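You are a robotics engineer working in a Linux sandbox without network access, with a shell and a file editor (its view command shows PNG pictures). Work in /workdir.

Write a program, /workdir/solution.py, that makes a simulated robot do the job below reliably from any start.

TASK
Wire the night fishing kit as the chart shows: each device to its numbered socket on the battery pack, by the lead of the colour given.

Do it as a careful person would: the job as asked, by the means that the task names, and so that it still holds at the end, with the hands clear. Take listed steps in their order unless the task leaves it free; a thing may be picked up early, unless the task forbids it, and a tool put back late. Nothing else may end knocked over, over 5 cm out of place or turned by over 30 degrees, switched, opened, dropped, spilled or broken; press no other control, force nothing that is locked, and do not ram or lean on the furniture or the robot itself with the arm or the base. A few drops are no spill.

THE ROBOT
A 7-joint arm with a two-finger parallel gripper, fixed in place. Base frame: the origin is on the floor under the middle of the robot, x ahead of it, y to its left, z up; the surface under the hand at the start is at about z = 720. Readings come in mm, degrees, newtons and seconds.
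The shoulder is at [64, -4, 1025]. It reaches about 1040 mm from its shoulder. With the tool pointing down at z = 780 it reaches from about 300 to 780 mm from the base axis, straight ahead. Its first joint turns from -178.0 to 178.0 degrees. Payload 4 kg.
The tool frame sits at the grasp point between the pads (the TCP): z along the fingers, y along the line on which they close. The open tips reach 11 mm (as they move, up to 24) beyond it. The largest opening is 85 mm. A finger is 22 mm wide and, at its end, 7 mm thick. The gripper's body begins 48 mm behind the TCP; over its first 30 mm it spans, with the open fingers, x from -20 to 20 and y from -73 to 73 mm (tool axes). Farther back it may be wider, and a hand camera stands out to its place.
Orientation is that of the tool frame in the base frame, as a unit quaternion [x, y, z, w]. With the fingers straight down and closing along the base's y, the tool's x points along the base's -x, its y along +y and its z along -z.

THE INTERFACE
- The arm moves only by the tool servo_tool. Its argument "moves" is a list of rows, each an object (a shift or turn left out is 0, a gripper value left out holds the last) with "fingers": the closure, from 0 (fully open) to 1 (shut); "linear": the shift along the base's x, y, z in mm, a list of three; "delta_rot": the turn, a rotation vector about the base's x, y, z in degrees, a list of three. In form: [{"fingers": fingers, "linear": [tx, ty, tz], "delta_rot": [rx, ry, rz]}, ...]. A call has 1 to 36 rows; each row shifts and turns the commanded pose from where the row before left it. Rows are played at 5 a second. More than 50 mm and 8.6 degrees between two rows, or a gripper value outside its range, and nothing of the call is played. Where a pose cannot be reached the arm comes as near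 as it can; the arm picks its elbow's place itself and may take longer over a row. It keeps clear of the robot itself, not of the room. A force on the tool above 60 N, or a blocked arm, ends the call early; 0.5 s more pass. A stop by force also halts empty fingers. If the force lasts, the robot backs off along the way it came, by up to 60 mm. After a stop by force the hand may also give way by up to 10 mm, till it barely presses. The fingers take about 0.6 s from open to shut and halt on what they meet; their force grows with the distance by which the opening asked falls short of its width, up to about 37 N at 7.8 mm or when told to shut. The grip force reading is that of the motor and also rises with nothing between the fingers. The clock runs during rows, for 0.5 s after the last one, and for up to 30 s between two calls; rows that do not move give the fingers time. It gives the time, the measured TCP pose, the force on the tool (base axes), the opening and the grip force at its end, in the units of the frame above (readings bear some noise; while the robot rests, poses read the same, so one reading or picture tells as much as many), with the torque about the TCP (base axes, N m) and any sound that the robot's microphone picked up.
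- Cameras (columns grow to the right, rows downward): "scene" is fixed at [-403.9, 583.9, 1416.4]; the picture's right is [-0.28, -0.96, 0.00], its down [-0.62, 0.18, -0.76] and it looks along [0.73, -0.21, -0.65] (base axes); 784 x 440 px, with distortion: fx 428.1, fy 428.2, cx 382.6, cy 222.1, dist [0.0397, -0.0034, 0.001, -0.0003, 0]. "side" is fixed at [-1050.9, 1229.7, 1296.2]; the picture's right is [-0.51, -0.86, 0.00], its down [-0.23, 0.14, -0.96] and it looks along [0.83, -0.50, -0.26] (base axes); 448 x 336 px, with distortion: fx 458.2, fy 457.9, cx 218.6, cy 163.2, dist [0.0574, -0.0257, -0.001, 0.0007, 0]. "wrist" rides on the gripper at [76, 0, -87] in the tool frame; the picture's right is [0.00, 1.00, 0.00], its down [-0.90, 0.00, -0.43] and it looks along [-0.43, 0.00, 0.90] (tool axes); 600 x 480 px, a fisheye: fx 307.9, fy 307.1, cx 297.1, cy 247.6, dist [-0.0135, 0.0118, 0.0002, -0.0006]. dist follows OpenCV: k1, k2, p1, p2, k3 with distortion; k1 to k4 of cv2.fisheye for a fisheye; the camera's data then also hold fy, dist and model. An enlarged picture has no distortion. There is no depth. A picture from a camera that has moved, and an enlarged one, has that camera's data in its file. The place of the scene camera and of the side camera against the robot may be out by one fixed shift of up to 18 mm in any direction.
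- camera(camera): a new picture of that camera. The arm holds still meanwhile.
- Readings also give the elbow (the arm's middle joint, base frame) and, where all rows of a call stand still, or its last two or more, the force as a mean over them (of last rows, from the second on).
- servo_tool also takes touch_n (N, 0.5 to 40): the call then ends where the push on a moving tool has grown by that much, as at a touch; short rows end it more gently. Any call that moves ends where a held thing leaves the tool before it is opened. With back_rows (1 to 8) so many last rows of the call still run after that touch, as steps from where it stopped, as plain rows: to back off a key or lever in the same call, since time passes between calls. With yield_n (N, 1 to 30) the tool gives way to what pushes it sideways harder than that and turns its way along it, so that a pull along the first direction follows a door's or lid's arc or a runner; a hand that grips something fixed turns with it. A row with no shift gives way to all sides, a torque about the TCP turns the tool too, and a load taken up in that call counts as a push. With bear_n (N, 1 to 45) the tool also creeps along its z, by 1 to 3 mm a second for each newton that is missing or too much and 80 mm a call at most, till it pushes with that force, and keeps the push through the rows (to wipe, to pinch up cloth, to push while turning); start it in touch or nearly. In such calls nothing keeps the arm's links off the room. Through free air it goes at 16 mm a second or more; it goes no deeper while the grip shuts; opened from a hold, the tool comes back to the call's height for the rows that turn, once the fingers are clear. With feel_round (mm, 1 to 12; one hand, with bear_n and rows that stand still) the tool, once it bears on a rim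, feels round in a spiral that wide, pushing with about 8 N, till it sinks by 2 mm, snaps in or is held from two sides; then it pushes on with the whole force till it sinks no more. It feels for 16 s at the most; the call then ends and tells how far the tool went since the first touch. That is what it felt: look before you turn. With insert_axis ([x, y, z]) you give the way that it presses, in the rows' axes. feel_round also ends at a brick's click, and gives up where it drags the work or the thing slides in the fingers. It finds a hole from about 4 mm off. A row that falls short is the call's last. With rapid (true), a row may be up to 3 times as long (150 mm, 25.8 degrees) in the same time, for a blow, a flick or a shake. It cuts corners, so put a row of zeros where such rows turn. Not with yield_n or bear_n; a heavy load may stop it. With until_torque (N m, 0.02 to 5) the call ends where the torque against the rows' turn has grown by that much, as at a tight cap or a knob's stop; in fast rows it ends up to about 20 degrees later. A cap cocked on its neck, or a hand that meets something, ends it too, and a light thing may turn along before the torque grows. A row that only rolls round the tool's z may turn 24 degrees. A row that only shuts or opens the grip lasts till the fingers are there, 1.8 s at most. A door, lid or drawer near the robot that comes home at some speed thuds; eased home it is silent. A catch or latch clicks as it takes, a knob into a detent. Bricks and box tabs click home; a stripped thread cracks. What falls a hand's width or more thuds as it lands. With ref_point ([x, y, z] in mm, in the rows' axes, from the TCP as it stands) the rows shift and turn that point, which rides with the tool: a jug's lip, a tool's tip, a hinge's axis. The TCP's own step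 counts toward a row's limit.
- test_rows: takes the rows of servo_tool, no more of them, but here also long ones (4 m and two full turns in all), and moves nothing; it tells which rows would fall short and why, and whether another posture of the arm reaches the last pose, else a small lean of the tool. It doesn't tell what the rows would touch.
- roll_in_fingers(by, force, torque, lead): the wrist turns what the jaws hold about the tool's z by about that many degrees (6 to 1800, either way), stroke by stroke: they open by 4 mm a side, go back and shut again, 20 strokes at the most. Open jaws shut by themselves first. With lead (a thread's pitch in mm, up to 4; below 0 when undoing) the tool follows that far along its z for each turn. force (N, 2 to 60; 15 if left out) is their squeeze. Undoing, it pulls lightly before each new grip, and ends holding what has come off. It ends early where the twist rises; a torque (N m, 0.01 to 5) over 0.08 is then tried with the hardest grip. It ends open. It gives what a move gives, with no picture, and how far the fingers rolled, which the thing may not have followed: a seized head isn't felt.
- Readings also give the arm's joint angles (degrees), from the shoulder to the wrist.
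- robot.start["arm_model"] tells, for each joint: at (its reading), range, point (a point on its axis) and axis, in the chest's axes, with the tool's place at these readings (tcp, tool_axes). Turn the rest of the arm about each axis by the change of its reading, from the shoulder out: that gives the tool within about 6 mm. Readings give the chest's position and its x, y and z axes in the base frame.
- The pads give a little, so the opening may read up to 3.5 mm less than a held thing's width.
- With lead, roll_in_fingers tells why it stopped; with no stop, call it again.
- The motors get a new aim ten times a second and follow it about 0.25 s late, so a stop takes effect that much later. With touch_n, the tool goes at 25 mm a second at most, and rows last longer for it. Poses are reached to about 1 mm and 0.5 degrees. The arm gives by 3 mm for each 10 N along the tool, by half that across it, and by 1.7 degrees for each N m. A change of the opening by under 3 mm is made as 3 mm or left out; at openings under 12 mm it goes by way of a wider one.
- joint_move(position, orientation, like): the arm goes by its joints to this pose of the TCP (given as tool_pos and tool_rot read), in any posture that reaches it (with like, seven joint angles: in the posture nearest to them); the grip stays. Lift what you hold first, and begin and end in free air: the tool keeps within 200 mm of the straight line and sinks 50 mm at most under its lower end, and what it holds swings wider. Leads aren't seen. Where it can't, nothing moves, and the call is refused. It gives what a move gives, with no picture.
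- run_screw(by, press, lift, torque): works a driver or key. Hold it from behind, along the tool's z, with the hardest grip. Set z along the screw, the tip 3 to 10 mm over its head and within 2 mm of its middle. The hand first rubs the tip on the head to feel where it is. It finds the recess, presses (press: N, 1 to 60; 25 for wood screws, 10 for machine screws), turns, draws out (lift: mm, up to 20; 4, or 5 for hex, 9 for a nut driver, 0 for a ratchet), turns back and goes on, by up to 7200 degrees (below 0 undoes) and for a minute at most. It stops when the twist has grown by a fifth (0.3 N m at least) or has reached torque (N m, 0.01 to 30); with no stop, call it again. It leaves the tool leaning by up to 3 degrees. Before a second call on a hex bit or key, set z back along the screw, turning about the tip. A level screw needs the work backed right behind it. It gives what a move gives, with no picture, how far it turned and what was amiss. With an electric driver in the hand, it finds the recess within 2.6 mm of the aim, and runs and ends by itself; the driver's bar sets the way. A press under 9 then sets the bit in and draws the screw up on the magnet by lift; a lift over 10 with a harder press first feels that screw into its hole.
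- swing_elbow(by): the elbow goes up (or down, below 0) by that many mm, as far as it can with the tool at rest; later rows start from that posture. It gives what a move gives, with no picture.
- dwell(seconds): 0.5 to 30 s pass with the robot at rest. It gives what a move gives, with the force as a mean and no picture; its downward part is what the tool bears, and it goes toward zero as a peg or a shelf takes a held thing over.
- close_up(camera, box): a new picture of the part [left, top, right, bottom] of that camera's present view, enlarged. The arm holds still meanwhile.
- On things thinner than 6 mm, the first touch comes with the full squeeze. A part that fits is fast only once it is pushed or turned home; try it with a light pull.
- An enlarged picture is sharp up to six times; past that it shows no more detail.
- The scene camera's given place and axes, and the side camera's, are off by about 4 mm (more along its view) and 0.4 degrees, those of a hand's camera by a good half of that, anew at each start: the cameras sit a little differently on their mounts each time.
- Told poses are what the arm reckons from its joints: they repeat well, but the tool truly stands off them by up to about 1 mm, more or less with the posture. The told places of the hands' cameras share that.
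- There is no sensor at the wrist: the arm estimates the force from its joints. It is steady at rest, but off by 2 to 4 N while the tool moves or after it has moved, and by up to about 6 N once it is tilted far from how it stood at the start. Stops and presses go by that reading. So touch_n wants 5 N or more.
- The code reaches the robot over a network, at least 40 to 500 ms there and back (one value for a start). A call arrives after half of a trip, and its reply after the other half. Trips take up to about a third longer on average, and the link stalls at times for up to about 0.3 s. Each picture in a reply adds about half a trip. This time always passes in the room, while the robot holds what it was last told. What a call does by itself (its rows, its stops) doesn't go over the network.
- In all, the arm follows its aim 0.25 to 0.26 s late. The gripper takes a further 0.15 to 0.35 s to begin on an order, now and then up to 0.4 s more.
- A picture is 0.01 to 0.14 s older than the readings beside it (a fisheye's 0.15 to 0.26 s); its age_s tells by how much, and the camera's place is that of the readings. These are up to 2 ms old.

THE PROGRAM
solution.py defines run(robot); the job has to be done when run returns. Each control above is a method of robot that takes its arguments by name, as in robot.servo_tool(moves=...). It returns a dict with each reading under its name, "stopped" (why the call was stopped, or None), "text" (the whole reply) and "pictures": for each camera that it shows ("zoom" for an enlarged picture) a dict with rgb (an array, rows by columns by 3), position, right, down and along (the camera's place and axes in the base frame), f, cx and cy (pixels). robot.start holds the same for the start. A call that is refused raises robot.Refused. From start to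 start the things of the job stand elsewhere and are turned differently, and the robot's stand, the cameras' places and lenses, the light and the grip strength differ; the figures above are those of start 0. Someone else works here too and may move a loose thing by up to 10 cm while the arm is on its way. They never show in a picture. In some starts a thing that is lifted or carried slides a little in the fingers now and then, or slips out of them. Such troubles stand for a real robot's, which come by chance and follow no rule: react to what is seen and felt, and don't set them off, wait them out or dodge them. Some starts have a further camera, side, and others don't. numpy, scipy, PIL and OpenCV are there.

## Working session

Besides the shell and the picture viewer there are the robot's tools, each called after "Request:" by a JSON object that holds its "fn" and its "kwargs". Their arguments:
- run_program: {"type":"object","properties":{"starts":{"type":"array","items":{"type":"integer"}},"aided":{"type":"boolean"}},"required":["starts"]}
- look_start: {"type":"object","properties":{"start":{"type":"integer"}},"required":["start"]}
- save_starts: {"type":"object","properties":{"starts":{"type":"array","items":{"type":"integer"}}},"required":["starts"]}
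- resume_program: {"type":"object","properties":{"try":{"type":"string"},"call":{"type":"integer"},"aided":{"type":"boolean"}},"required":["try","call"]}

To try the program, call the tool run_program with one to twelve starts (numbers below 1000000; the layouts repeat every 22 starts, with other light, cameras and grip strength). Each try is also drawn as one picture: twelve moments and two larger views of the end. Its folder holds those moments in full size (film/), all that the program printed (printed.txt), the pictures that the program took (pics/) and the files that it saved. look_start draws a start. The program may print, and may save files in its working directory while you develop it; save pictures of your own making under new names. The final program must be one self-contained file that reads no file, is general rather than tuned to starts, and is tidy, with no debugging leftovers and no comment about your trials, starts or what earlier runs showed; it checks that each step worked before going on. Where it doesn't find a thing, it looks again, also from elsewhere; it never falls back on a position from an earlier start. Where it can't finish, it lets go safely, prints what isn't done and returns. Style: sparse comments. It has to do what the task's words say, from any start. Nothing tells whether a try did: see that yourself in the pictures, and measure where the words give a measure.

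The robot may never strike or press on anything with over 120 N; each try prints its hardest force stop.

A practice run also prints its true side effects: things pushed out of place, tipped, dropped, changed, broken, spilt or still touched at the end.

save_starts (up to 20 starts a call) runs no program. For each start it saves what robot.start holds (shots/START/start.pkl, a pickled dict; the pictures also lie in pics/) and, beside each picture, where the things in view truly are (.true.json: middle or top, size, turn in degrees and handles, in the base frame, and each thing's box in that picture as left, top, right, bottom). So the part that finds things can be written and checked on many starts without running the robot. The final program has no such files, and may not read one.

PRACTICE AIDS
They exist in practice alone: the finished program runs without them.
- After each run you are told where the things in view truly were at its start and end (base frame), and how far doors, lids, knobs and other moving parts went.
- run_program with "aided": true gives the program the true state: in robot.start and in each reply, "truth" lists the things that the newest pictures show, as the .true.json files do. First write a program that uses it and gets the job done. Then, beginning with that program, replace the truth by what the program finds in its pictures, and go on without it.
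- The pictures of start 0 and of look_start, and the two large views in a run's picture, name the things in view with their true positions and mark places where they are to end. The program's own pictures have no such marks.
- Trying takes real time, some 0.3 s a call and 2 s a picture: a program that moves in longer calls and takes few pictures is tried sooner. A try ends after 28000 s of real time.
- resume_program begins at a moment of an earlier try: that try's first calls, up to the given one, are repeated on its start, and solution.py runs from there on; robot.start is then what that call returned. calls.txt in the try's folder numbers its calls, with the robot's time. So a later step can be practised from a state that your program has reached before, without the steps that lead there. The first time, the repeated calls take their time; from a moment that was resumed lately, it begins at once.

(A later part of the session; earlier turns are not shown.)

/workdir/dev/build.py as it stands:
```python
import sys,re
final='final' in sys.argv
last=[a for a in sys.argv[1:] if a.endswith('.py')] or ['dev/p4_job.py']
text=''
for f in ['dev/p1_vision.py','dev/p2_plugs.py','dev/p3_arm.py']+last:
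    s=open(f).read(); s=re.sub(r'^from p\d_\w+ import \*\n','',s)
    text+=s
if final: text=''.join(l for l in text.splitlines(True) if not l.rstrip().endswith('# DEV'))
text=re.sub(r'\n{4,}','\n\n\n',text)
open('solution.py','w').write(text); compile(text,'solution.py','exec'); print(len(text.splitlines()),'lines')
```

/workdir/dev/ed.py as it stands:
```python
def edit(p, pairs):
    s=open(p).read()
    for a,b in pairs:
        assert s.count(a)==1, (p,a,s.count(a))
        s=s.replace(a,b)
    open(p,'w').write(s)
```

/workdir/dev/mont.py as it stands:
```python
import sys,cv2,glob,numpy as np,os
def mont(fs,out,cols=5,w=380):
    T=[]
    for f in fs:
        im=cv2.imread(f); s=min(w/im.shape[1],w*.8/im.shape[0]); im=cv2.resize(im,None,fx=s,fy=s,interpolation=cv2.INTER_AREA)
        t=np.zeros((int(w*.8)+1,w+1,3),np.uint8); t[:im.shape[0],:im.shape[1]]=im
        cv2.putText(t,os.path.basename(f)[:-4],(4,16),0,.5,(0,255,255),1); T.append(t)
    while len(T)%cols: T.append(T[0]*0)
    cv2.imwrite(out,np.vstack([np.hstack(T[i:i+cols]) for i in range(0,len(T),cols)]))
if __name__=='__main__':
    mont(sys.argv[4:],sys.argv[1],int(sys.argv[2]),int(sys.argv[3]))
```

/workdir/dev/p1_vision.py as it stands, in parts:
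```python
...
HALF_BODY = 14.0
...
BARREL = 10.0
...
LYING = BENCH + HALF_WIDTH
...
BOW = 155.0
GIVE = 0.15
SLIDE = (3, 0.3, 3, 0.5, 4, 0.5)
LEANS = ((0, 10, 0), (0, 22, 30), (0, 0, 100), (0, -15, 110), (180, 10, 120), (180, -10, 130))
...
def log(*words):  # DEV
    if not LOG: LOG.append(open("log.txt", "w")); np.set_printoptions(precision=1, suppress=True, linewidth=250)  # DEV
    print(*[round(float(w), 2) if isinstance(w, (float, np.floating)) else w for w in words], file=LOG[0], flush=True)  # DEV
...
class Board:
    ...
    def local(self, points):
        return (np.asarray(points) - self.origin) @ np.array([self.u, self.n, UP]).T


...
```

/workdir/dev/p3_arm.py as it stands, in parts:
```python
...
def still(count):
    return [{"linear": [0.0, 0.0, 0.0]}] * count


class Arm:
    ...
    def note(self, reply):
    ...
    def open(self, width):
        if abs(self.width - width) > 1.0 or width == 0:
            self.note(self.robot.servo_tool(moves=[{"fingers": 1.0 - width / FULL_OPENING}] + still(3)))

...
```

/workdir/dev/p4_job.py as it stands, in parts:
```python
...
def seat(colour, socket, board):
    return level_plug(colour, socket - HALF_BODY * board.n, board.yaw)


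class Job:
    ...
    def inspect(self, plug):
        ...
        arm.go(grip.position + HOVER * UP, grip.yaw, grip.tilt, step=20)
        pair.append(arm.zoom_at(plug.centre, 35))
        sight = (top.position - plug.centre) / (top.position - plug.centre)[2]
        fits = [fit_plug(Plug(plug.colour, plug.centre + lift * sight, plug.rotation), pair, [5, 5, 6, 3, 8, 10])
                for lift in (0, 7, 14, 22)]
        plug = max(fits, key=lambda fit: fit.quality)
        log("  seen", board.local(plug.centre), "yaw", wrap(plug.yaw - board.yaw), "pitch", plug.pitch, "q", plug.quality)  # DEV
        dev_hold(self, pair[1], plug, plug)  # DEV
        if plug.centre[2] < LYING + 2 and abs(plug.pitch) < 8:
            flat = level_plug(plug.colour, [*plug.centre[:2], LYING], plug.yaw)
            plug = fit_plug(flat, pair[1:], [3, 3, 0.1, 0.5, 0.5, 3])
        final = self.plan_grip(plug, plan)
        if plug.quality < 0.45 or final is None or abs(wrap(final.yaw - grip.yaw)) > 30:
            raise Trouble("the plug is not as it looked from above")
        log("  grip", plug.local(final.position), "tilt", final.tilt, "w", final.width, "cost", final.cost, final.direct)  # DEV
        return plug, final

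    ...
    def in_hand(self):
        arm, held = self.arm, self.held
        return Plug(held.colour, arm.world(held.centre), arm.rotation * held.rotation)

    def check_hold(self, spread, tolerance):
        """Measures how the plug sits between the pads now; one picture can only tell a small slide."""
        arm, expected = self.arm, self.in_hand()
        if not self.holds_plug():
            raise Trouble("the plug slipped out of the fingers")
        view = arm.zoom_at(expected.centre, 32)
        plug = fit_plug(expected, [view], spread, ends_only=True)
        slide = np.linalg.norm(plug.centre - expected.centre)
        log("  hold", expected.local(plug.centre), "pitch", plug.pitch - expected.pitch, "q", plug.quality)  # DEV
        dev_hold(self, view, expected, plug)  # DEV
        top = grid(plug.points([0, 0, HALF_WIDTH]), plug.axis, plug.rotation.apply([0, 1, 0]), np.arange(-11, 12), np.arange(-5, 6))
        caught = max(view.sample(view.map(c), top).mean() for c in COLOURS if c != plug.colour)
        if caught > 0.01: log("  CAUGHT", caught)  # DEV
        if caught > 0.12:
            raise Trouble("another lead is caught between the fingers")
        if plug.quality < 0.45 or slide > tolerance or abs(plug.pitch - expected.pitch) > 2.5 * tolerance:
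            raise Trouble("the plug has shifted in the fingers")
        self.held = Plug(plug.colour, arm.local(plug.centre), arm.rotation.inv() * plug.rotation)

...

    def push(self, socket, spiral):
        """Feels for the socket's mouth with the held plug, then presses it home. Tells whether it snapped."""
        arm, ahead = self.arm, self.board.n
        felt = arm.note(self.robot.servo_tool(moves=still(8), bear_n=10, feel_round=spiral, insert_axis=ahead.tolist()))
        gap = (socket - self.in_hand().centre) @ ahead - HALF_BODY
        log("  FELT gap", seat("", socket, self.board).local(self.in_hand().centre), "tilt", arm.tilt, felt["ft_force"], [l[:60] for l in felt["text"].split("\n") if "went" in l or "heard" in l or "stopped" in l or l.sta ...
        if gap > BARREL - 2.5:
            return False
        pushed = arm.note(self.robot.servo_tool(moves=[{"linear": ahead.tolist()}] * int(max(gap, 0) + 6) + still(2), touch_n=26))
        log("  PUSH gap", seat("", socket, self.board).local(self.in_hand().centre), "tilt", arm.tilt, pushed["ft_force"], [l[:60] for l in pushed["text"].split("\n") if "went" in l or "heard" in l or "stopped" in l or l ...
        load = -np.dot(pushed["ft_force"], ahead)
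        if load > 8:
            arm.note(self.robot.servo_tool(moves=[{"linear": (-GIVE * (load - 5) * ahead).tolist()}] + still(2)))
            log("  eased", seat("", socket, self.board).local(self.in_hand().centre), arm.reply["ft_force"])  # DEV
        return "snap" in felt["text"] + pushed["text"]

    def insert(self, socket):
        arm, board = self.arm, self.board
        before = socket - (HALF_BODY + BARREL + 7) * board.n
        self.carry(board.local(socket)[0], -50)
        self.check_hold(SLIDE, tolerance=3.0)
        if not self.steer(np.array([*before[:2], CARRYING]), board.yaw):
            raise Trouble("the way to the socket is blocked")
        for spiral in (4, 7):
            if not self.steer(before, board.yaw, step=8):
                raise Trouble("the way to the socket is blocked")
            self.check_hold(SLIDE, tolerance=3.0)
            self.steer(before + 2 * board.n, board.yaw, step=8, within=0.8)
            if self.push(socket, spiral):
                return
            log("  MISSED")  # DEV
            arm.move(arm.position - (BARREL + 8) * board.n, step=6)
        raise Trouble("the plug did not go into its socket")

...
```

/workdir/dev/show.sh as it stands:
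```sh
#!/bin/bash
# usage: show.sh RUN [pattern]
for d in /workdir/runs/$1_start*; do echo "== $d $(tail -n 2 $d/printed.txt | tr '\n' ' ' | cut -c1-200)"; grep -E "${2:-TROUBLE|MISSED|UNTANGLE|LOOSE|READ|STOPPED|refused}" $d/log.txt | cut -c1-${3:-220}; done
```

Request:
{"fn": "run_program", "kwargs": {"starts": [26,35]}}

```text
start 26: the program ran to its end; ended at 1402 s after 648 calls; force stops 0; side effects: none; picture: runs/016_start26/film.png
truly, at the start (base frame, mm): blue lead middle [199.0, 405.0, 723.0]; blue plug middle [240.0, 528.0, 726.0], turned -52.0 degrees; blue plug middle [328.0, 414.0, 726.0], turned -52.0 degrees; red lead middle [355.0, 123.0, 723.0]; red plug middle [403.0, 243.0, 727.0], turned -54.0 degrees; red plug middle [484.0, 124.0, 726.0], turned -56.0 degrees; green lead middle [82.0, 586.0, 723.0]; green plug middle [129.0, 706.0, 726.0], turned -55.0 degrees; green plug middle [211.0, 588.0, 726.0], turned -55.0 degrees; white lead middle [362.0, 268.0, 723.0]; white plug middle [393.0, 393.0, 726.0], turned -48.0 degrees; white plug middle [490.0, 287.0, 726.0], turned -48.0 degrees
truly, at the end (base frame, mm): blue lead middle [240.0, 492.0, 748.0]; blue plug middle [209.0, 647.0, 771.0], turned -43.0 degrees; blue plug middle [391.0, 465.0, 770.0], turned -46.0 degrees; red lead middle [302.0, 419.0, 763.0]; red plug middle [454.0, 403.0, 771.0], turned 135.0 degrees; red plug middle [289.0, 568.0, 770.0], turned 138.0 degrees; green lead middle [377.0, 350.0, 744.0]; green plug middle [360.0, 496.0, 770.0], turned -45.0 degrees; green plug middle [523.0, 333.0, 770.0], turned -45.0 degrees; white lead middle [450.0, 283.0, 744.0]; white plug middle [423.0, 434.0, 770.0], turned -44.0 degrees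; white plug middle [601.0, 255.0, 769.0], turned -45.0 degrees; wiring chart middle [613.0, 652.0, 853.0], turned -46.0 degrees
All four leads are plugged in as the chart shows.
t 1402.4 {'red': 3, 'green': 0, 'blue': 5, 'white': 0}

start 35: the program ran to its end; ended at 1288 s after 577 calls; force stops 0; side effects: none; picture: runs/016_start35/film.png
truly, at the start (base frame, mm): blue lead middle [447.0, 337.0, 723.0]; blue plug middle [568.0, 383.0, 726.0], turned -103.0 degrees; blue plug middle [536.0, 242.0, 726.0], turned -103.0 degrees; red lead middle [461.0, 13.0, 724.0]; red plug middle [572.0, 76.0, 726.0], turned -94.0 degrees; red plug middle [564.0, -68.0, 726.0], turned -96.0 degrees; green lead middle [435.0, 508.0, 723.0]; green plug middle [564.0, 517.0, 726.0], turned -120.0 degrees; green plug middle [491.0, 392.0, 726.0], turned -120.0 degrees; white lead middle [458.0, 61.0, 723.0]; white plug middle [569.0, 133.0, 726.0], turned -90.0 degrees; white plug middle [561.0, -11.0, 726.0], turned -91.0 degrees
truly, at the end (base frame, mm): blue lead middle [526.0, 331.0, 744.0]; blue plug middle [605.0, 459.0, 770.0], turned -88.0 degrees; blue plug middle [605.0, 202.0, 771.0], turned -91.0 degrees; red lead middle [513.0, 234.0, 743.0]; red plug middle [605.0, 347.0, 770.0], turned -88.0 degrees; red plug middle [606.0, 114.0, 769.0], turned -90.0 degrees; green lead middle [520.0, 149.0, 745.0]; green plug middle [606.0, 246.0, 769.0], turned -90.0 degrees; green plug middle [605.0, 15.0, 769.0], turned -92.0 degrees; white lead middle [520.0, 33.0, 743.0]; white plug middle [606.0, 158.0, 770.0], turned -90.0 degrees; white plug middle [605.0, -95.0, 771.0], turned -90.0 degrees
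All four leads are plugged in as the chart shows.
t 1288.2 {'red': 3, 'green': 1, 'blue': 1, 'white': 1}
```

```bash
cd /workdir; dev/show.sh 016 "TROUBLE|MISSED|UNTANGLE|LOOSE|READ|STOPPED|refused|CAUGHT|FELL|FELT|PUSH|eased|MOVE|seated" 250
```

```text
== /workdir/runs/016_start26 All four leads are plugged in as the chart shows. t 1402.4 {'red': 3, 'green': 0, 'blue': 5, 'white': 0} 
MOVE white [ 33.4 -63.  726.5] -> [ 24.1  -0.  771. ]
  FELT gap [-3.4 -0.5 -0.3] tilt 8.34 [-0.2, -1.5, -0.6] ['t: 92.0', 'the tool went since the first touch: [1.8, 2.1, 0.4]', 'stopped in row 8: it sank and bears again, or is held from t']
  PUSH gap [ 1.1 -0.4 -0.5] tilt 7.79 [-6.1, -7.6, 3.1] ['t: 94.8', 'heard: snap']
  eased [ 1.1 -0.4 -0.5] [-6.0, -7.6, 3.1]
MOVE blue [-26.8 -94.2 726.5] -> [-19.9  -0.  770.9]
  FELT gap [-2.6 -0.2  0.9] tilt 5.67 [-0.1, -2.2, -1.5] ['t: 156.4', 'the tool went since the first touch: [3.7, 3.6, 2.3]', 'stopped in row 8: it sank and bears again, or is held from t']
  PUSH gap [-2.4 -0.3  1.2] tilt 4.81 [-9.2, -12.8, 3.8] ['t: 159.0']
  eased [-2.5 -0.2  1.2] [-7.6, -11.0, 2.8]
  MISSED
  FELT gap [-2.3 -0.7 -0.4] tilt 9.69 [-8.4, -7.5, -0.2] ['t: 184.2', 'the tool went since the first touch: [3.0, 1.5, 0.5]']
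  PUSH gap [ 1.6 -0.4 -0.5] tilt 9.4 [-12.3, -13.0, 2.5] ['t: 186.9', 'heard: snap']
  eased [ 1.5 -0.4 -0.5] [-10.6, -11.3, 1.6]
MOVE white [177.8 -72.6 726.5] -> [277.8  -0.  770.8]
  FELT gap [-5.1  0.9  3.5] tilt 2.34 [0.0, -2.4, -0.7] ['t: 256.6', 'the tool went since the first touch: [3.4, 5.1, 4.2]', 'stopped in row 8: it sank and bears again, or is held from t']
  PUSH gap [-4.9  1.   3.9] tilt 0.75 [-16.7, -16.5, 8.9] ['t: 259.9']
  eased [-4.9  0.9  3.8] [-13.6, -13.4, 7.3]
  MISSED
  FELT gap [-6.  -0.1 -0.5] tilt 10.28 [-0.3, -3.0, -0.3] ['t: 273.7', 'the tool went since the first touch: [1.6, 1.0, 0.0]', 'stopped in row 8: it sank and bears again, or is held from t']
  PUSH gap [-1.  -0.2 -0.2] tilt 9.6 [-10.9, -9.2, 4.9] ['t: 276.9', 'heard: snap']
  eased [-1.  -0.1 -0.3] [-9.1, -7.6, 3.9]
MOVE green [-232.9  -52.9  726.5] -> [167.3   0.  771. ]
  FELT gap [-3.5 -0.5 -0.8] tilt 8.96 [-1.1, -2.9, 0.5] ['t: 360.1', 'the tool went since the first touch: [2.4, 2.1, 0.5]', 'stopped in row 8: it sank and bears again, or is held from t']
  PUSH gap [ 1.2 -0.5 -0.7] tilt 8.44 [-6.8, -9.4, 3.9] ['t: 363.0', 'heard: snap']
  eased [ 1.2 -0.5 -0.7] [-4.8, -7.5, 1.9]
MOVE blue [-166.6  -73.1  726.5] -> [-277.8   -0.   772. ]
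  FELT gap [-2.2  0.  -1.3] tilt 8.63 [-1.1, -3.0, -0.2] ['t: 424.9', 'the tool went since the first touch: [3.1, 3.3, 0.4]', 'stopped in row 8: it sank and bears again, or is held from t']
  PUSH gap [-1.5  0.  -1.4] tilt 7.87 [-7.7, -14.5, 4.8] ['t: 427.6']
  eased [-1.5  0.1 -1.3] [-6.7, -13.2, 4.1]
  MISSED
  FELT gap [-2.1 -0.3 -2.6] tilt 10.65 [-0.2, -3.0, 0.0] ['t: 442.3', 'the tool went since the first touch: [1.6, 1.4, -0.1]', 'stopped in row 8: it sank and bears again, or is held from t']
  PUSH gap [-1.3 -0.2 -2.6] tilt 9.94 [-6.9, -15.7, 4.9] ['t: 445.0']
  eased [-1.3 -0.1 -2.7] [-5.8, -14.1, 4.4]
  MISSED
TROUBLE the plug did not go into its socket
MOVE blue [-276.1 -115.2  726.5] -> [-277.8   -0.   772. ]
  FELT gap [-2.6  0.1 -1.9] tilt 7.74 [0.0, -2.8, 0.5] ['t: 520.3', 'the tool went since the first touch: [2.2, 2.6, 1.0]', 'stopped in row 8: it sank and bears again, or is held from t']
  PUSH gap [-1.8 -0.1 -1.6] tilt 7.1 [-6.4, -14.6, 5.7] ['t: 523.0']
  eased [-1.7 -0.1 -1.6] [-5.4, -13.1, 5.0]
  MISSED
  FELT gap [-2.3  0.1 -2.2] tilt 9.79 [-0.4, -3.9, -0.1] ['t: 536.9', 'the tool went since the first touch: [1.5, 2.1, 0.0]', 'stopped in row 8: it sank and bears again, or is held from t']
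  PUSH gap [-2.   0.1 -2.1] tilt 9.15 [-6.8, -15.4, 4.8] ['t: 539.5']
  eased [-2.1  0.  -2.1] [-5.8, -13.9, 4.1]
  MISSED
TROUBLE the plug did not go into its socket
MOVE green [-127.1 -176.7  726.5] -> [-63.8   0.  771.1]
  FELT gap [-3.  -0.1 -0.9] tilt 9.73 [0.8, -3.1, 0.7] ['t: 618.9', 'the tool went since the first touch: [1.7, 2.2, 0.5]', 'stopped in row 8: it sank and bears again, or is held from t']
  PUSH gap [ 1.9  0.1 -1. ] tilt 9.21 [-4.3, -9.4, 3.5] ['t: 621.8', 'heard: snap']
  eased [ 1.8  0.  -1. ] [-3.2, -8.0, 2.0]
MOVE blue [-237.8 -113.8  726.5] -> [-277.8   -0.   772. ]
  FELT gap [-2.5  0.  -1.8] tilt 9.46 [-1.0, -3.1, -0.5] ['t: 688.9', 'the tool went since the first touch: [2.8, 3.2, 0.4]', 'stopped in row 8: it sank and bears again, or is held from t']
  PUSH gap [-1.9  0.1 -1.6] tilt 8.75 [-7.6, -14.7, 4.0] ['t: 691.5']
  eased [-2.   0.1 -1.6] [-6.5, -13.1, 3.6]
  MISSED
  FELT gap [-2.1 -0.1 -2.2] tilt 10.01 [-0.1, -3.8, 0.4] ['t: 707.5', 'the tool went since the first touch: [2.6, 2.8, 0.6]', 'stopped in row 8: it sank and bears again, or is held from t']
  PUSH gap [-1.7 -0.1 -1.9] tilt 9.26 [-6.7, -15.3, 5.0] ['t: 710.2']
  eased [-1.7 -0.  -2. ] [-5.7, -13.6, 4.4]
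  MISSED
TROUBLE the plug did not go into its socket
UNTANGLE blue hidden False [-196.  -157.   744.6] 21.97 -> [-106.2 -220.5  744.6]
MOVE blue [-123.6 -180.1  726.5] -> [-277.8   -0.   772. ]
  FELT gap [-2.5 -0.1 -1.6] tilt 8.79 [-1.0, -2.7, 0.0] ['t: 829.7', 'the tool went since the first touch: [2.2, 2.6, 0.5]', 'stopped in row 8: it sank and bears again, or is held from t']
  PUSH gap [-1.6 -0.1 -1.4] tilt 8.15 [-7.3, -14.6, 5.4] ['t: 832.3']
  eased [-1.6 -0.1 -1.4] [-6.3, -13.0, 4.7]
  MISSED
  FELT gap [-2.1  0.  -2. ] tilt 9.18 [-0.9, -2.3, -0.2] ['t: 846.6', 'the tool went since the first touch: [1.9, 2.9, 0.3]', 'stopped in row 8: it sank and bears again, or is held from t']
  PUSH gap [-1.5  0.  -1.9] tilt 8.55 [-7.4, -14.2, 5.5] ['t: 849.3']
  eased [-1.5  0.1 -1.9] [-6.3, -12.3, 4.6]
  MISSED
TROUBLE the plug did not go into its socket
  STOPPED stopped in row 15: the force on the tool changed by as much as was asked; the commanded pose now lies on the row's line, as far along as the tool got short by [-0.   0.1 -0.9] force [0.9, -1.6, -0.1]
MOVE blue [-276.7 -113.9  726.5] -> [-277.8   -0.   772. ]
  FELT gap [-1.9 -0.6 -1.5] tilt 8.91 [-10.1, 1.0, -6.6] ['t: 932.7', 'the tool went since the first touch: [1.8, 2.4, 0.3]']
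  PUSH gap [ 2.1 -0.6 -1.7] tilt 8.65 [-12.8, -4.0, -3.5] ['t: 935.1', 'heard: snap']
  eased [ 2.2 -0.7 -1.8] [-12.6, -3.6, -3.6]
MOVE red [ 288.6 -191.3  726.5] -> [ 68.1  -0.  770.8]
  FELT gap [-2.7 -0.3 -0.5] tilt 9.45 [-0.7, -2.6, 0.2] ['t: 1012.8', 'the tool went since the first touch: [1.6, 2.4, 0.6]', 'stopped in row 8: it sank and bears again, or is held from t']
  PUSH gap [-2.5 -0.2 -0. ] tilt 8.55 [-10.3, -12.0, 4.4] ['t: 1015.5']
  eased [-2.5 -0.3 -0.1] [-8.9, -10.6, 3.6]
  MISSED
  FELT gap [-2.7 -0.5  1.7] tilt 4.13 [-0.8, -2.7, 0.3] ['t: 1037.9', 'the tool went since the first touch: [4.2, 3.9, 3.4]', 'stopped in row 8: it sank and bears again, or is held from t']
  PUSH gap [-2.7 -0.5  2. ] tilt 3.15 [-10.9, -12.9, 5.3] ['t: 1040.5']
  eased [-2.7 -0.6  1.9] [-8.9, -11.4, 4.6]
  MISSED
TROUBLE the plug did not go into its socket
  STOPPED stopped in row 15: the force on the tool changed by as much as was asked; the commanded pose now lies on the row's line, as far along as the tool got short by [-0.3 -0.   0.5] force [-0.2, -1.8, 0.3]
MOVE red [ 127.7 -184.   726.5] -> [-166.     0.   771.5]
  FELT gap [-2.5 -0.4  0.2] tilt 5.76 [-0.3, -3.2, -0.3] ['t: 1134.0', 'the tool went since the first touch: [2.7, 2.9, 2.2]', 'stopped in row 8: it sank and bears again, or is held from t']
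  PUSH gap [-2.5 -0.4  0.5] tilt 4.91 [-8.5, -14.7, 4.2] ['t: 1136.7']
  eased [-2.5 -0.3  0.4] [-7.1, -13.0, 3.4]
  MISSED
  FELT gap [-2.6 -0.4 -1.7] tilt 11.12 [-0.6, -2.9, -1.6] ['t: 1150.8', 'the tool went since the first touch: [1.3, 1.6, 0.0]', 'stopped in row 8: it sank and bears again, or is held from t']
  PUSH gap [-2.3 -0.4 -1.6] tilt 10.32 [-7.6, -14.2, 4.2] ['t: 1153.4']
  eased [-2.1 -0.4 -1.5] [-7.3, -12.7, 3.5]
  MISSED
TROUBLE the plug did not go into its socket
MOVE red [-238.1 -190.4  726.5] -> [-166.     0.   771.5]
  FELT gap [-2.  -1.1 -1.6] tilt 5.76 [-13.8, -2.6, 6.0] ['t: 1246.9', 'the tool went since the first touch: [3.4, 2.2, 0.3]']
  PUSH gap [ 2.2 -0.7 -1.6] tilt 5.25 [-17.2, -8.1, 9.2] ['t: 1249.3', 'heard: snap']
  eased [ 2.3 -0.8 -1.7] [-15.2, -3.8, 7.6]
UNTANGLE red hidden False [ -24.  -182.   744.6] 79.72 -> [-130.4 -210.   744.6]
MOVE red [  16.8 -162.7  726.5] -> [ 68.1  -0.  770.8]
  FELT gap [-3.  -0.5 -0.4] tilt 8.1 [-2.2, -3.2, -0.5] ['t: 1363.4', 'the tool went since the first touch: [2.4, 2.0, 1.4]', 'stopped in row 8: it sank and bears again, or is held from t']
  PUSH gap [ 1.4 -0.3 -0.4] tilt 7.48 [-7.8, -9.2, 2.8] ['t: 1366.2', 'heard: snap']
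  eased [ 1.4 -0.3 -0.5] [-6.7, -8.3, 2.6]
  seated [ 0.9 -0.4 -0. ] q 1.0
  seated [-0.7 -1.6  0. ] q 0.59
  seated [ 0.7 -0.2  0. ] q 1.0
  seated [1.  0.2 0. ] q 1.0
  seated [-0.  -0.4  0. ] q 0.92
  seated [ 1.  -0.3  0. ] q 1.0
  seated [ 0.3 -0.2  0. ] q 1.0
  seated [-1.2  0.1  0. ] q 0.99
== /workdir/runs/016_start35 All four leads are plugged in as the chart shows. t 1288.2 {'red': 3, 'green': 1, 'blue': 1, 'white': 1} 
MOVE white [ 49.5 -50.4 726.5] -> [ 24.    0.  771.1]
  FELT gap [-2.1 -0.4 -1.9] tilt 10.45 [-10.0, -0.9, 5.8] ['t: 111.1', 'the tool went since the first touch: [2.9, -0.8, -0.5]']
  PUSH gap [ 2.3 -0.3 -2. ] tilt 9.99 [-16.7, -2.2, 8.3] ['t: 113.9', 'heard: snap']
  eased [ 2.2 -0.3 -1.9] [-14.3, -2.1, 7.4]
MOVE blue [-200.7  -50.8  726.5] -> [-277.4    0.   771.4]
  FELT gap [-1.5 -0.1 -0.9] tilt 9.05 [-5.4, 9.1, -3.5] ['t: 189.1', 'the tool went since the first touch: [3.7, -0.1, 0.1]']
  PUSH gap [ 2.6  0.  -0.8] tilt 8.94 [-11.1, 6.2, -1.6] ['t: 191.7', 'heard: snap']
  eased [ 2.6  0.  -0.9] [-9.0, 6.9, -2.1]
MOVE red [106.1 -47.2 726.5] -> [-165.8    0.   771.6]
  FELT gap [-2.2 -0.2 -1.3] tilt 9.76 [-0.7, 0.1, 1.8] ['t: 275.3', 'the tool went since the first touch: [2.2, 0.2, 0.1]', 'stopped in row 8: it sank and bears again, or is held from t']
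  PUSH gap [-1.5  0.2 -1.1] tilt 9.06 [-14.2, -3.9, 6.6] ['t: 278.1']
  eased [-1.5  0.2 -1.2] [-12.5, -3.6, 5.8]
  MISSED
  FELT gap [-2.1  0.1 -1.2] tilt 9.29 [-0.3, 0.4, 0.9] ['t: 292.3', 'the tool went since the first touch: [3.3, 0.2, 0.6]', 'stopped in row 8: it sank and bears again, or is held from t']
  PUSH gap [-1.7  0.3 -1. ] tilt 8.61 [-12.3, -3.5, 5.5] ['t: 295.0']
  eased [-1.6  0.3 -1.1] [-12.2, -3.5, 5.5]
  MISSED
TROUBLE the plug did not go into its socket
  STOPPED stopped in row 15: the force on the tool changed by as much as was asked; the commanded pose now lies on the row's line, as far along as the tool got short by [-0.2 -0.8  0.2] force [-0.3, -0.8, 2.2]
MOVE red [-149.5 -115.8  726.5] -> [-165.8    0.   771.6]
  FELT gap [-1.2 -0.7 -2. ] tilt 11.24 [-9.9, 6.9, 1.3] ['t: 383.7', 'the tool went since the first touch: [3.8, -0.3, 0.1]']
  PUSH gap [ 2.9 -0.4 -2.2] tilt 11.01 [-13.9, 6.4, 0.9] ['t: 386.2', 'heard: snap']
  eased [ 2.9 -0.4 -2.1] [-12.2, 7.6, 0.1]
MOVE green [-202.9 -127.   726.5] -> [167.1  -0.  770.8]
  FELT gap [-4.4  0.3 -0.2] tilt 9.18 [-0.9, -1.5, -0.2] ['t: 475.9', 'the tool went since the first touch: [2.9, 0.4, 0.6]', 'stopped in row 8: it sank and bears again, or is held from t']
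  PUSH gap [-0.   0.1 -0.2] tilt 8.61 [-11.3, -0.8, 5.8] ['t: 479.0', 'heard: snap']
  eased [-0.1  0.1 -0.2] [-9.7, -0.5, 3.9]
MOVE blue [-62.1 -81.6 726.5] -> [-20.    0.  771.6]
  FELT gap [-2.  -0.2  0. ] tilt 5.62 [-2.3, 0.7, -0.2] ['t: 545.1', 'the tool went since the first touch: [4.5, 0.1, 2.3]', 'stopped in row 8: it sank and bears again, or is held from t']
  PUSH gap [-2.  -0.2  0.3] tilt 4.7 [-17.4, -1.9, 5.4] ['t: 547.9']
  eased [-2.  -0.2  0.2] [-13.2, -0.7, 3.7]
  MISSED
  FELT gap [-1.8 -0.3 -1.6] tilt 9.99 [-1.5, -0.4, 2.6] ['t: 562.1', 'the tool went since the first touch: [3.0, 0.3, 0.5]', 'stopped in row 8: it sank and bears again, or is held from t']
  PUSH gap [-1.1 -0.2 -1.2] tilt 9.41 [-13.6, -2.6, 7.4] ['t: 564.6']
  eased [-1.1 -0.2 -1.2] [-12.0, -2.7, 6.8]
  MISSED
TROUBLE the plug did not go into its socket
MOVE blue [-37.1 -89.2 726.5] -> [-20.    0.  771.6]
  FELT gap [-4.1  0.1  1.1] tilt 15.53 [-2.4, -1.1, -0.3] ['t: 642.7', 'the tool went since the first touch: [3.8, 0.6, 2.7]', 'stopped in row 8: it sank and bears again, or is held from t']
  PUSH gap [0.3 0.2 1.1] tilt 15.07 [-12.0, -3.3, 3.8] ['t: 645.9', 'heard: snap']
  eased [0.3 0.1 1.1] [-10.5, -2.4, 3.1]
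MOVE green [-144.3 -154.9  726.5] -> [-63.9   0.  771.6]
  FELT gap [-2.3 -0.1 -1.6] tilt 10.56 [-2.1, 0.3, 0.0] ['t: 717.2', 'the tool went since the first touch: [2.6, 0.3, -0.1]', 'stopped in row 8: it sank and bears again, or is held from t']
  PUSH gap [-1.7 -0.1 -1.4] tilt 9.98 [-14.7, -1.2, 5.3] ['t: 719.9']
  eased [-1.7 -0.1 -1.5] [-12.7, -1.1, 4.6]
  MISSED
  FELT gap [-2.5 -0.3 -1.4] tilt 9.64 [-1.5, -0.5, 0.3] ['t: 734.9', 'the tool went since the first touch: [2.5, 0.0, 0.5]', 'stopped in row 8: it sank and bears again, or is held from t']
  PUSH gap [-1.7 -0.1 -1.5] tilt 8.95 [-14.6, -3.4, 6.3] ['t: 737.6']
  eased [-1.7 -0.1 -1.6] [-13.4, -2.6, 5.6]
  MISSED
TROUBLE the plug did not go into its socket
MOVE green [ 60.9 -89.3 726.5] -> [-63.9   0.  771.6]
  FELT gap [-4.4  0.1 -1.2] tilt 12.06 [-1.2, 0.2, 0.3] ['t: 822.8', 'the tool went since the first touch: [1.9, 0.3, 0.0]', 'stopped in row 8: it sank and bears again, or is held from t']
  PUSH gap [ 0.3 -0.1 -1.1] tilt 11.37 [-11.7, -3.0, 5.1] ['t: 826.0', 'heard: snap']
  eased [ 0.4 -0.  -1.1] [-10.1, -1.9, 4.3]
MOVE red [ 150.5 -139.8  726.5] -> [ 68.1   0.  771.2]
  FELT gap [-1.8  0.  -0.4] tilt 8.6 [-1.4, -0.4, -0.3] ['t: 900.7', 'the tool went since the first touch: [4.2, -0.2, 1.4]', 'stopped in row 8: it sank and bears again, or is held from t']
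  PUSH gap [-1.8 -0.  -0.2] tilt 7.8 [-13.6, -1.1, 3.4] ['t: 903.4']
  eased [-1.8 -0.  -0.2] [-12.7, -1.9, 3.1]
  MISSED
  FELT gap [-1.7 -0.1 -1.1] tilt 10.44 [-1.6, -0.2, 1.1] ['t: 918.2', 'the tool went since the first touch: [3.8, 0.0, 0.9]', 'stopped in row 8: it sank and bears again, or is held from t']
  PUSH gap [-1.2 -0.2 -0.9] tilt 9.75 [-15.1, -2.1, 6.3] ['t: 920.8']
  eased [-1.3 -0.2 -1. ] [-11.5, -1.3, 4.8]
  MISSED
TROUBLE the plug did not go into its socket
MOVE white [183.  -57.8 726.5] -> [277.4  -0.  771. ]
TROUBLE the plug has shifted in the fingers
  STOPPED stopped in row 13: the force on the tool changed by as much as was asked; the commanded pose now lies on the row's line, as far along as the tool got short by [ 0.1 -0.7 -1.1] force [-1.9, -0.4, 1.2]
MOVE white [ 279.  -112.4  726.5] -> [277.4  -0.  771. ]
  FELT gap [-3.1  0.5 -0.4] tilt 8.37 [-1.8, -0.5, -1.2] ['t: 1067.1', 'the tool went since the first touch: [2.8, -0.1, 0.8]', 'stopped in row 8: it sank and bears again, or is held from t']
  PUSH gap [ 1.3  0.3 -0.2] tilt 7.91 [-9.6, -1.1, 2.9] ['t: 1070.1', 'heard: snap']
  eased [ 1.3  0.3 -0.3] [-7.7, -1.2, 2.5]
MOVE red [ -19.3 -189.6  726.5] -> [ 68.1   0.  771.2]
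  FELT gap [-2.4 -0.4 -1.5] tilt 9.76 [-1.2, 1.4, 1.0] ['t: 1139.2', 'the tool went since the first touch: [2.1, -0.2, 0.1]', 'stopped in row 8: it sank and bears again, or is held from t']
  PUSH gap [-1.6 -0.5 -1.2] tilt 8.95 [-14.9, 0.0, 6.4] ['t: 1142.0']
  eased [-1.7 -0.5 -1.3] [-13.1, -0.1, 5.7]
  MISSED
  FELT gap [-2.4 -0.  -0.8] tilt 8.83 [-1.4, 0.3, 2.2] ['t: 1157.0', 'the tool went since the first touch: [3.5, 0.0, 0.7]', 'stopped in row 8: it sank and bears again, or is held from t']
  PUSH gap [-1.5 -0.2 -0.5] tilt 7.91 [-15.6, -0.9, 8.0] ['t: 1159.8']
  eased [-1.4 -0.2 -0.6] [-13.9, -0.9, 7.3]
  MISSED
TROUBLE the plug did not go into its socket
MOVE red [  16.3 -218.3  726.5] -> [ 68.1   0.  771.2]
  FELT gap [-3.9 -0.5 -0.9] tilt 9.06 [-1.7, -0.3, 0.5] ['t: 1245.9', 'the tool went since the first touch: [3.2, -0.3, 0.2]', 'stopped in row 8: it sank and bears again, or is held from t']
  PUSH gap [ 1.  -0.2 -0.6] tilt 8.6 [-10.3, -0.8, 4.9] ['t: 1248.8', 'heard: snap']
  eased [ 1.  -0.3 -0.6] [-10.3, -0.7, 4.9]
  seated [ 0.1 -0.3 -0. ] q 1.0
  seated [-0.5 -0.6 -0. ] q 1.0
  seated [-0.5 -0.4 -0. ] q 1.0
  seated [0.9 0.3 0. ] q 1.0
  seated [-0.1 -0.1  0. ] q 0.84
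  seated [-0.4 -0.2 -0. ] q 1.0
  seated [-0.9  0.6 -0. ] q 1.0
  seated [0.  0.6 0. ] q 0.94
```

```bash
cd /workdir && grep -B12 -A3 "has shifted" runs/016_start35/log.txt | cut -c1-200; grep -h "hold" runs/016_start*/log.txt | awk '{gsub(/[][]/,""); if ($2^2+$4^2>1.5 || $6^2>6 || $8<0.65) print}'; python3 - <<'EOF'
import sys,re; sys.path.insert(0,'dev')
from ed import edit
p='dev/p4_job.py'
s=open(p).read()
def swap(start,end,new):
    global s
    i=s.index(start); j=s.index(end,i+1) if end else len(s)
    s=s[:i]+new+s[j:]
swap('    def push(','    def insert(','''    def push(self, socket, spiral):
        """Enters the held plug, feeling for the mouth if need be, and presses it home. Tells whether it snapped."""
        ahead, heard = self.board.n, []

        def enters(moves, **how):
            heard.append(self.arm.note(self.robot.servo_tool(moves=moves, **how))["text"])
            log("  PUSH", list(how), seat("", socket, self.board).local(self.in_hand().centre), "tilt", self.arm.tilt, self.arm.reply["ft_force"], [l[:50] for l in heard[-1].split("\\n") if "went" in l or "heard" in l or "stopped" in l or l.startswith("t:")])  # DEV
            return (socket - self.in_hand().centre) @ ahead < HALF_BODY + BARREL - 3.5

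        forward = [{"linear": (1.5 * ahead).tolist()}] * 16
        if enters(forward, touch_n=8) or enters(still(8), bear_n=10, feel_round=spiral, insert_axis=ahead.tolist()):
            enters(forward, touch_n=PRESS)
        return any("heard" in line and "snap" in line for text in heard for line in text.splitlines())

''')
open(p,'w').write(s)
edit('dev/p1_vision.py',[("GIVE = 0.15\n","PRESS = 27.0\n")])
EOF
python3 dev/build.py
```

```text
TROUBLE the plug did not go into its socket
SURVEY t 954.9 {'g': 'XX', 'b': 'XX', 'w': 'X-', 'r': '-X'} ['w(183,-58,-32,q0.98)', 'r(-20,-191,-39,q0.95)']
MOVE white [183.  -57.8 726.5] -> [277.4  -0.  771. ]
  seen [182.9 -58.3 728.7] yaw -31.59 pitch -4.28 q 0.99
    pic 45
  grip [-14.    0.6  19.9] tilt 17.72 w 18 cost 50 True
  down [-0.1  0.1 -0.8] [-1.9, -0.5, 2.5]
  shut 12.8 30.7 [-0.8, -0.2, 2.2]
  hold [0.1 0.  0. ] pitch 0.75 q 0.93
    pic 46
  hold [-0.3 -0.  -0.2] pitch 0.52 q 0.34
    pic 47
TROUBLE the plug has shifted in the fingers
  STOPPED stopped in row 13: the force on the tool changed by as much as was asked; the commanded pose now lies on the row's line, as far along as the tool got short by [ 0.1 -0.7 -1.1] force [-1.9, -
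SURVEY t 1016.9 {'g': 'XX', 'b': 'XX', 'w': 'X-', 'r': '-X'} ['w(279,-112,-34,q0.99)', 'r(-19,-190,-38,q1.00)']
MOVE white [ 279.  -112.4  726.5] -> [277.4  -0.  771. ]
  hold 1.3 0.  0.2 pitch 1.21 q 0.97
  hold -0.3 -0.  -0.2 pitch 0.52 q 0.34
1304 lines
```

```bash
cd /workdir && python3 dev/mont.py v/m.png 3 500 runs/016_start35/hold{45,46,47}.jpg; grep -h "seen" runs/016_start*/log.txt | awk '{gsub(/[][]/,""); printf "%s/%s ", $4, $8}'
```

```text
726.8/-2.52 725.7/-1.04 728.9/-3.91 727.6/-2.88 727.5/-3.02 727.4/-0.96 727.6/-4.39 728./-4.17 727.8/-3.2 726.1/-1.15 727.1/-3.73 726.9/-3.4 728.8/7.24 726.4/-3.59 727.2/-3.34 727./-2.07 727.9/-3.83 727.2/-4.5 729.2/-6.79 728.2/-4.85 734.9/-33.69 727.2/-2.88 730.8/-9.24 727.9/-4.76 728.7/-4.28 728.2/-3.41 728.2/-4.71 729.7/-5.83 
```

View /workdir/v/m.png

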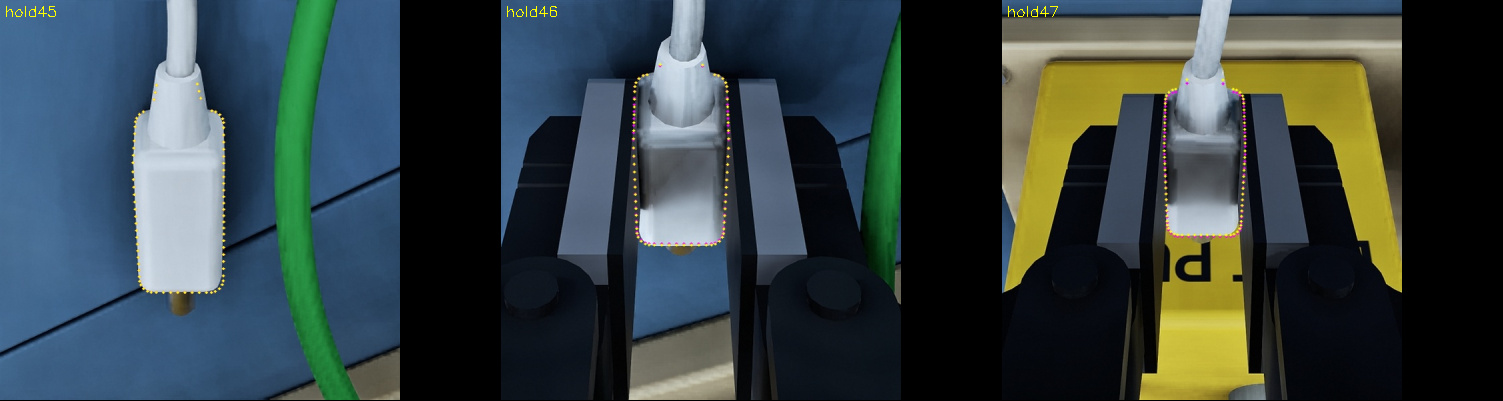

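```bash
cd /workdir && python3 - <<'EOF'
import sys; sys.path.insert(0,'dev')
from ed import edit
edit('dev/p4_job.py',[
("if plug.quality < 0.45 or slide > tolerance","if plug.quality < 0.28 or slide > tolerance"),
("if plug.centre[2] < LYING + 2 and abs(plug.pitch) < 8:","if plug.centre[2] < LYING + 3.3 and -8 < plug.pitch < 3:"),
])
EOF
python3 dev/build.py
```

```text
1304 lines
```

Request:
{"fn": "run_program", "kwargs": {"starts": [48,57,27,38]}}

```text
start 48: the program ran to its end; ended at 753 s after 417 calls; force stops 0; side effects: none; picture: runs/017_start48/film.png
truly, at the start (base frame, mm): blue lead middle [199.0, 405.0, 723.0]; blue plug middle [240.0, 528.0, 726.0], turned -52.0 degrees; blue plug middle [328.0, 414.0, 726.0], turned -52.0 degrees; red lead middle [355.0, 123.0, 723.0]; red plug middle [403.0, 243.0, 727.0], turned -54.0 degrees; red plug middle [484.0, 124.0, 726.0], turned -56.0 degrees; green lead middle [82.0, 586.0, 723.0]; green plug middle [129.0, 706.0, 726.0], turned -55.0 degrees; green plug middle [211.0, 588.0, 726.0], turned -55.0 degrees; white lead middle [362.0, 268.0, 723.0]; white plug middle [393.0, 393.0, 726.0], turned -48.0 degrees; white plug middle [490.0, 287.0, 726.0], turned -48.0 degrees
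truly, at the end (base frame, mm): blue lead middle [239.0, 495.0, 748.0]; blue plug middle [209.0, 647.0, 770.0], turned -44.0 degrees; blue plug middle [391.0, 465.0, 770.0], turned -45.0 degrees; red lead middle [297.0, 415.0, 740.0]; red plug middle [408.0, 304.0, 728.0], turned -103.0 degrees; red plug middle [288.0, 568.0, 770.0], turned -45.0 degrees; green lead middle [376.0, 349.0, 747.0]; green plug middle [360.0, 496.0, 770.0], turned -45.0 degrees; green plug middle [524.0, 333.0, 770.0], turned -45.0 degrees; white lead middle [447.0, 288.0, 743.0]; white plug middle [423.0, 434.0, 770.0], turned -45.0 degrees; white plug middle [601.0, 255.0, 770.0], turned -45.0 degrees
Not done (the red lead cannot be got hold of): an end of these leads is still loose: red.
t 752.8 {'red': 13, 'green': 0, 'blue': 0, 'white': 0}

start 57: the program ran to its end; ended at 554 s after 311 calls; force stops 0; side effects: none; picture: runs/017_start57/film.png
truly, at the start (base frame, mm): blue lead middle [447.0, 337.0, 723.0]; blue plug middle [568.0, 383.0, 726.0], turned -103.0 degrees; blue plug middle [536.0, 242.0, 726.0], turned -103.0 degrees; red lead middle [461.0, 13.0, 724.0]; red plug middle [572.0, 76.0, 726.0], turned -94.0 degrees; red plug middle [564.0, -68.0, 726.0], turned -96.0 degrees; green lead middle [435.0, 508.0, 723.0]; green plug middle [564.0, 517.0, 726.0], turned -120.0 degrees; green plug middle [491.0, 392.0, 726.0], turned -120.0 degrees; white lead middle [458.0, 61.0, 723.0]; white plug middle [569.0, 133.0, 726.0], turned -90.0 degrees; white plug middle [561.0, -11.0, 726.0], turned -91.0 degrees
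truly, at the end (base frame, mm): blue lead middle [519.0, 331.0, 746.0]; blue plug middle [606.0, 460.0, 770.0], turned -90.0 degrees; blue plug middle [606.0, 202.0, 770.0], turned -90.0 degrees; red lead middle [513.0, 231.0, 746.0]; red plug middle [605.0, 348.0, 769.0], turned -89.0 degrees; red plug middle [606.0, 114.0, 770.0], turned -90.0 degrees; green lead middle [512.0, 131.0, 749.0]; green plug middle [606.0, 246.0, 770.0], turned -90.0 degrees; green plug middle [606.0, 15.0, 770.0], turned -90.0 degrees; white lead middle [517.0, 32.0, 747.0]; white plug middle [606.0, 158.0, 770.0], turned -90.0 degrees; white plug middle [606.0, -95.0, 770.0], turned -90.0 degrees; scrap tray middle [730.0, 640.0, 732.0], turned -90.0 degrees; brass gear middle [730.0, 770.0, 729.0], turned -90.0 degrees; rusty gear middle [420.0, 770.0, 729.0], turned -90.0 degrees; wiring chart middle [899.0, 204.0, 853.0], turned -90.0 degrees
All four leads are plugged in as the chart shows.
t 554.4 {'red': 0, 'green': 0, 'blue': 0, 'white': 0}

start 27: the program ran to its end; ended at 700 s after 350 calls; force stops 0; side effects: none; picture: runs/017_start27/film.png
truly, at the start (base frame, mm): blue lead middle [304.0, 386.0, 724.0]; blue plug middle [313.0, 517.0, 726.0], turned -37.0 degrees; blue plug middle [425.0, 426.0, 726.0], turned -38.0 degrees; red lead middle [439.0, 209.0, 723.0]; red plug middle [536.0, 293.0, 726.0], turned -87.0 degrees; red plug middle [554.0, 148.0, 726.0], turned -83.0 degrees; green lead middle [48.0, 575.0, 723.0]; green plug middle [78.0, 700.0, 726.0], turned -47.0 degrees; green plug middle [176.0, 595.0, 726.0], turned -47.0 degrees; white lead middle [340.0, 318.0, 723.0]; white plug middle [361.0, 443.0, 726.0],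 turned -39.0 degrees; white plug middle [467.0, 349.0, 726.0], turned -48.0 degrees
truly, at the end (base frame, mm): blue lead middle [238.0, 566.0, 747.0]; blue plug middle [209.0, 718.0, 770.0], turned -45.0 degrees; blue plug middle [391.0, 536.0, 770.0], turned -45.0 degrees; red lead middle [306.0, 491.0, 746.0]; red plug middle [288.0, 639.0, 770.0], turned -45.0 degrees; red plug middle [454.0, 474.0, 770.0], turned -45.0 degrees; green lead middle [376.0, 419.0, 748.0]; green plug middle [360.0, 567.0, 770.0], turned -45.0 degrees; green plug middle [524.0, 404.0, 770.0], turned -45.0 degrees; white lead middle [450.0, 354.0, 746.0]; white plug middle [422.0, 504.0, 770.0], turned -45.0 degrees; white plug middle [601.0, 326.0, 770.0], turned -45.0 degrees
All four leads are plugged in as the chart shows.
t 699.5 {'red': 0, 'green': 0, 'blue': 0, 'white': 2}

start 38: the program ran to its end; ended at 936 s after 425 calls; force stops 0; side effects: none; picture: runs/017_start38/film.png
truly, at the start (base frame, mm): blue lead middle [373.0, 151.0, 723.0]; blue plug middle [480.0, 222.0, 726.0], turned -90.0 degrees; blue plug middle [480.0, 78.0, 726.0], turned -90.0 degrees; red lead middle [334.0, -87.0, 723.0]; red plug middle [452.0, -34.0, 726.0], turned -100.0 degrees; red plug middle [427.0, -176.0, 726.0], turned -100.0 degrees; green lead middle [320.0, 306.0, 723.0]; green plug middle [443.0, 347.0, 726.0], turned -105.0 degrees; green plug middle [404.0, 208.0, 727.0], turned -106.0 degrees; white lead middle [397.0, 126.0, 724.0]; white plug middle [516.0, 178.0, 726.0], turned -101.0 degrees; white plug middle [490.0, 36.0, 726.0], turned -101.0 degrees
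truly, at the end (base frame, mm): blue lead middle [468.0, 226.0, 744.0]; blue plug middle [555.0, 358.0, 770.0], turned -86.0 degrees; blue plug middle [556.0, 102.0, 770.0], turned -91.0 degrees; red lead middle [463.0, 131.0, 747.0]; red plug middle [556.0, 248.0, 770.0], turned -90.0 degrees; red plug middle [556.0, 14.0, 770.0], turned -91.0 degrees; green lead middle [463.0, 28.0, 752.0]; green plug middle [556.0, 146.0, 770.0], turned -90.0 degrees; green plug middle [556.0, -85.0, 770.0], turned -90.0 degrees; white lead middle [466.0, -69.0, 748.0]; white plug middle [556.0, 58.0, 770.0], turned -90.0 degrees; white plug middle [556.0, -195.0, 770.0], turned -90.0 degrees
All four leads are plugged in as the chart shows.
t 935.8 {'red': 0, 'green': 4, 'blue': 0, 'white': 0}
```

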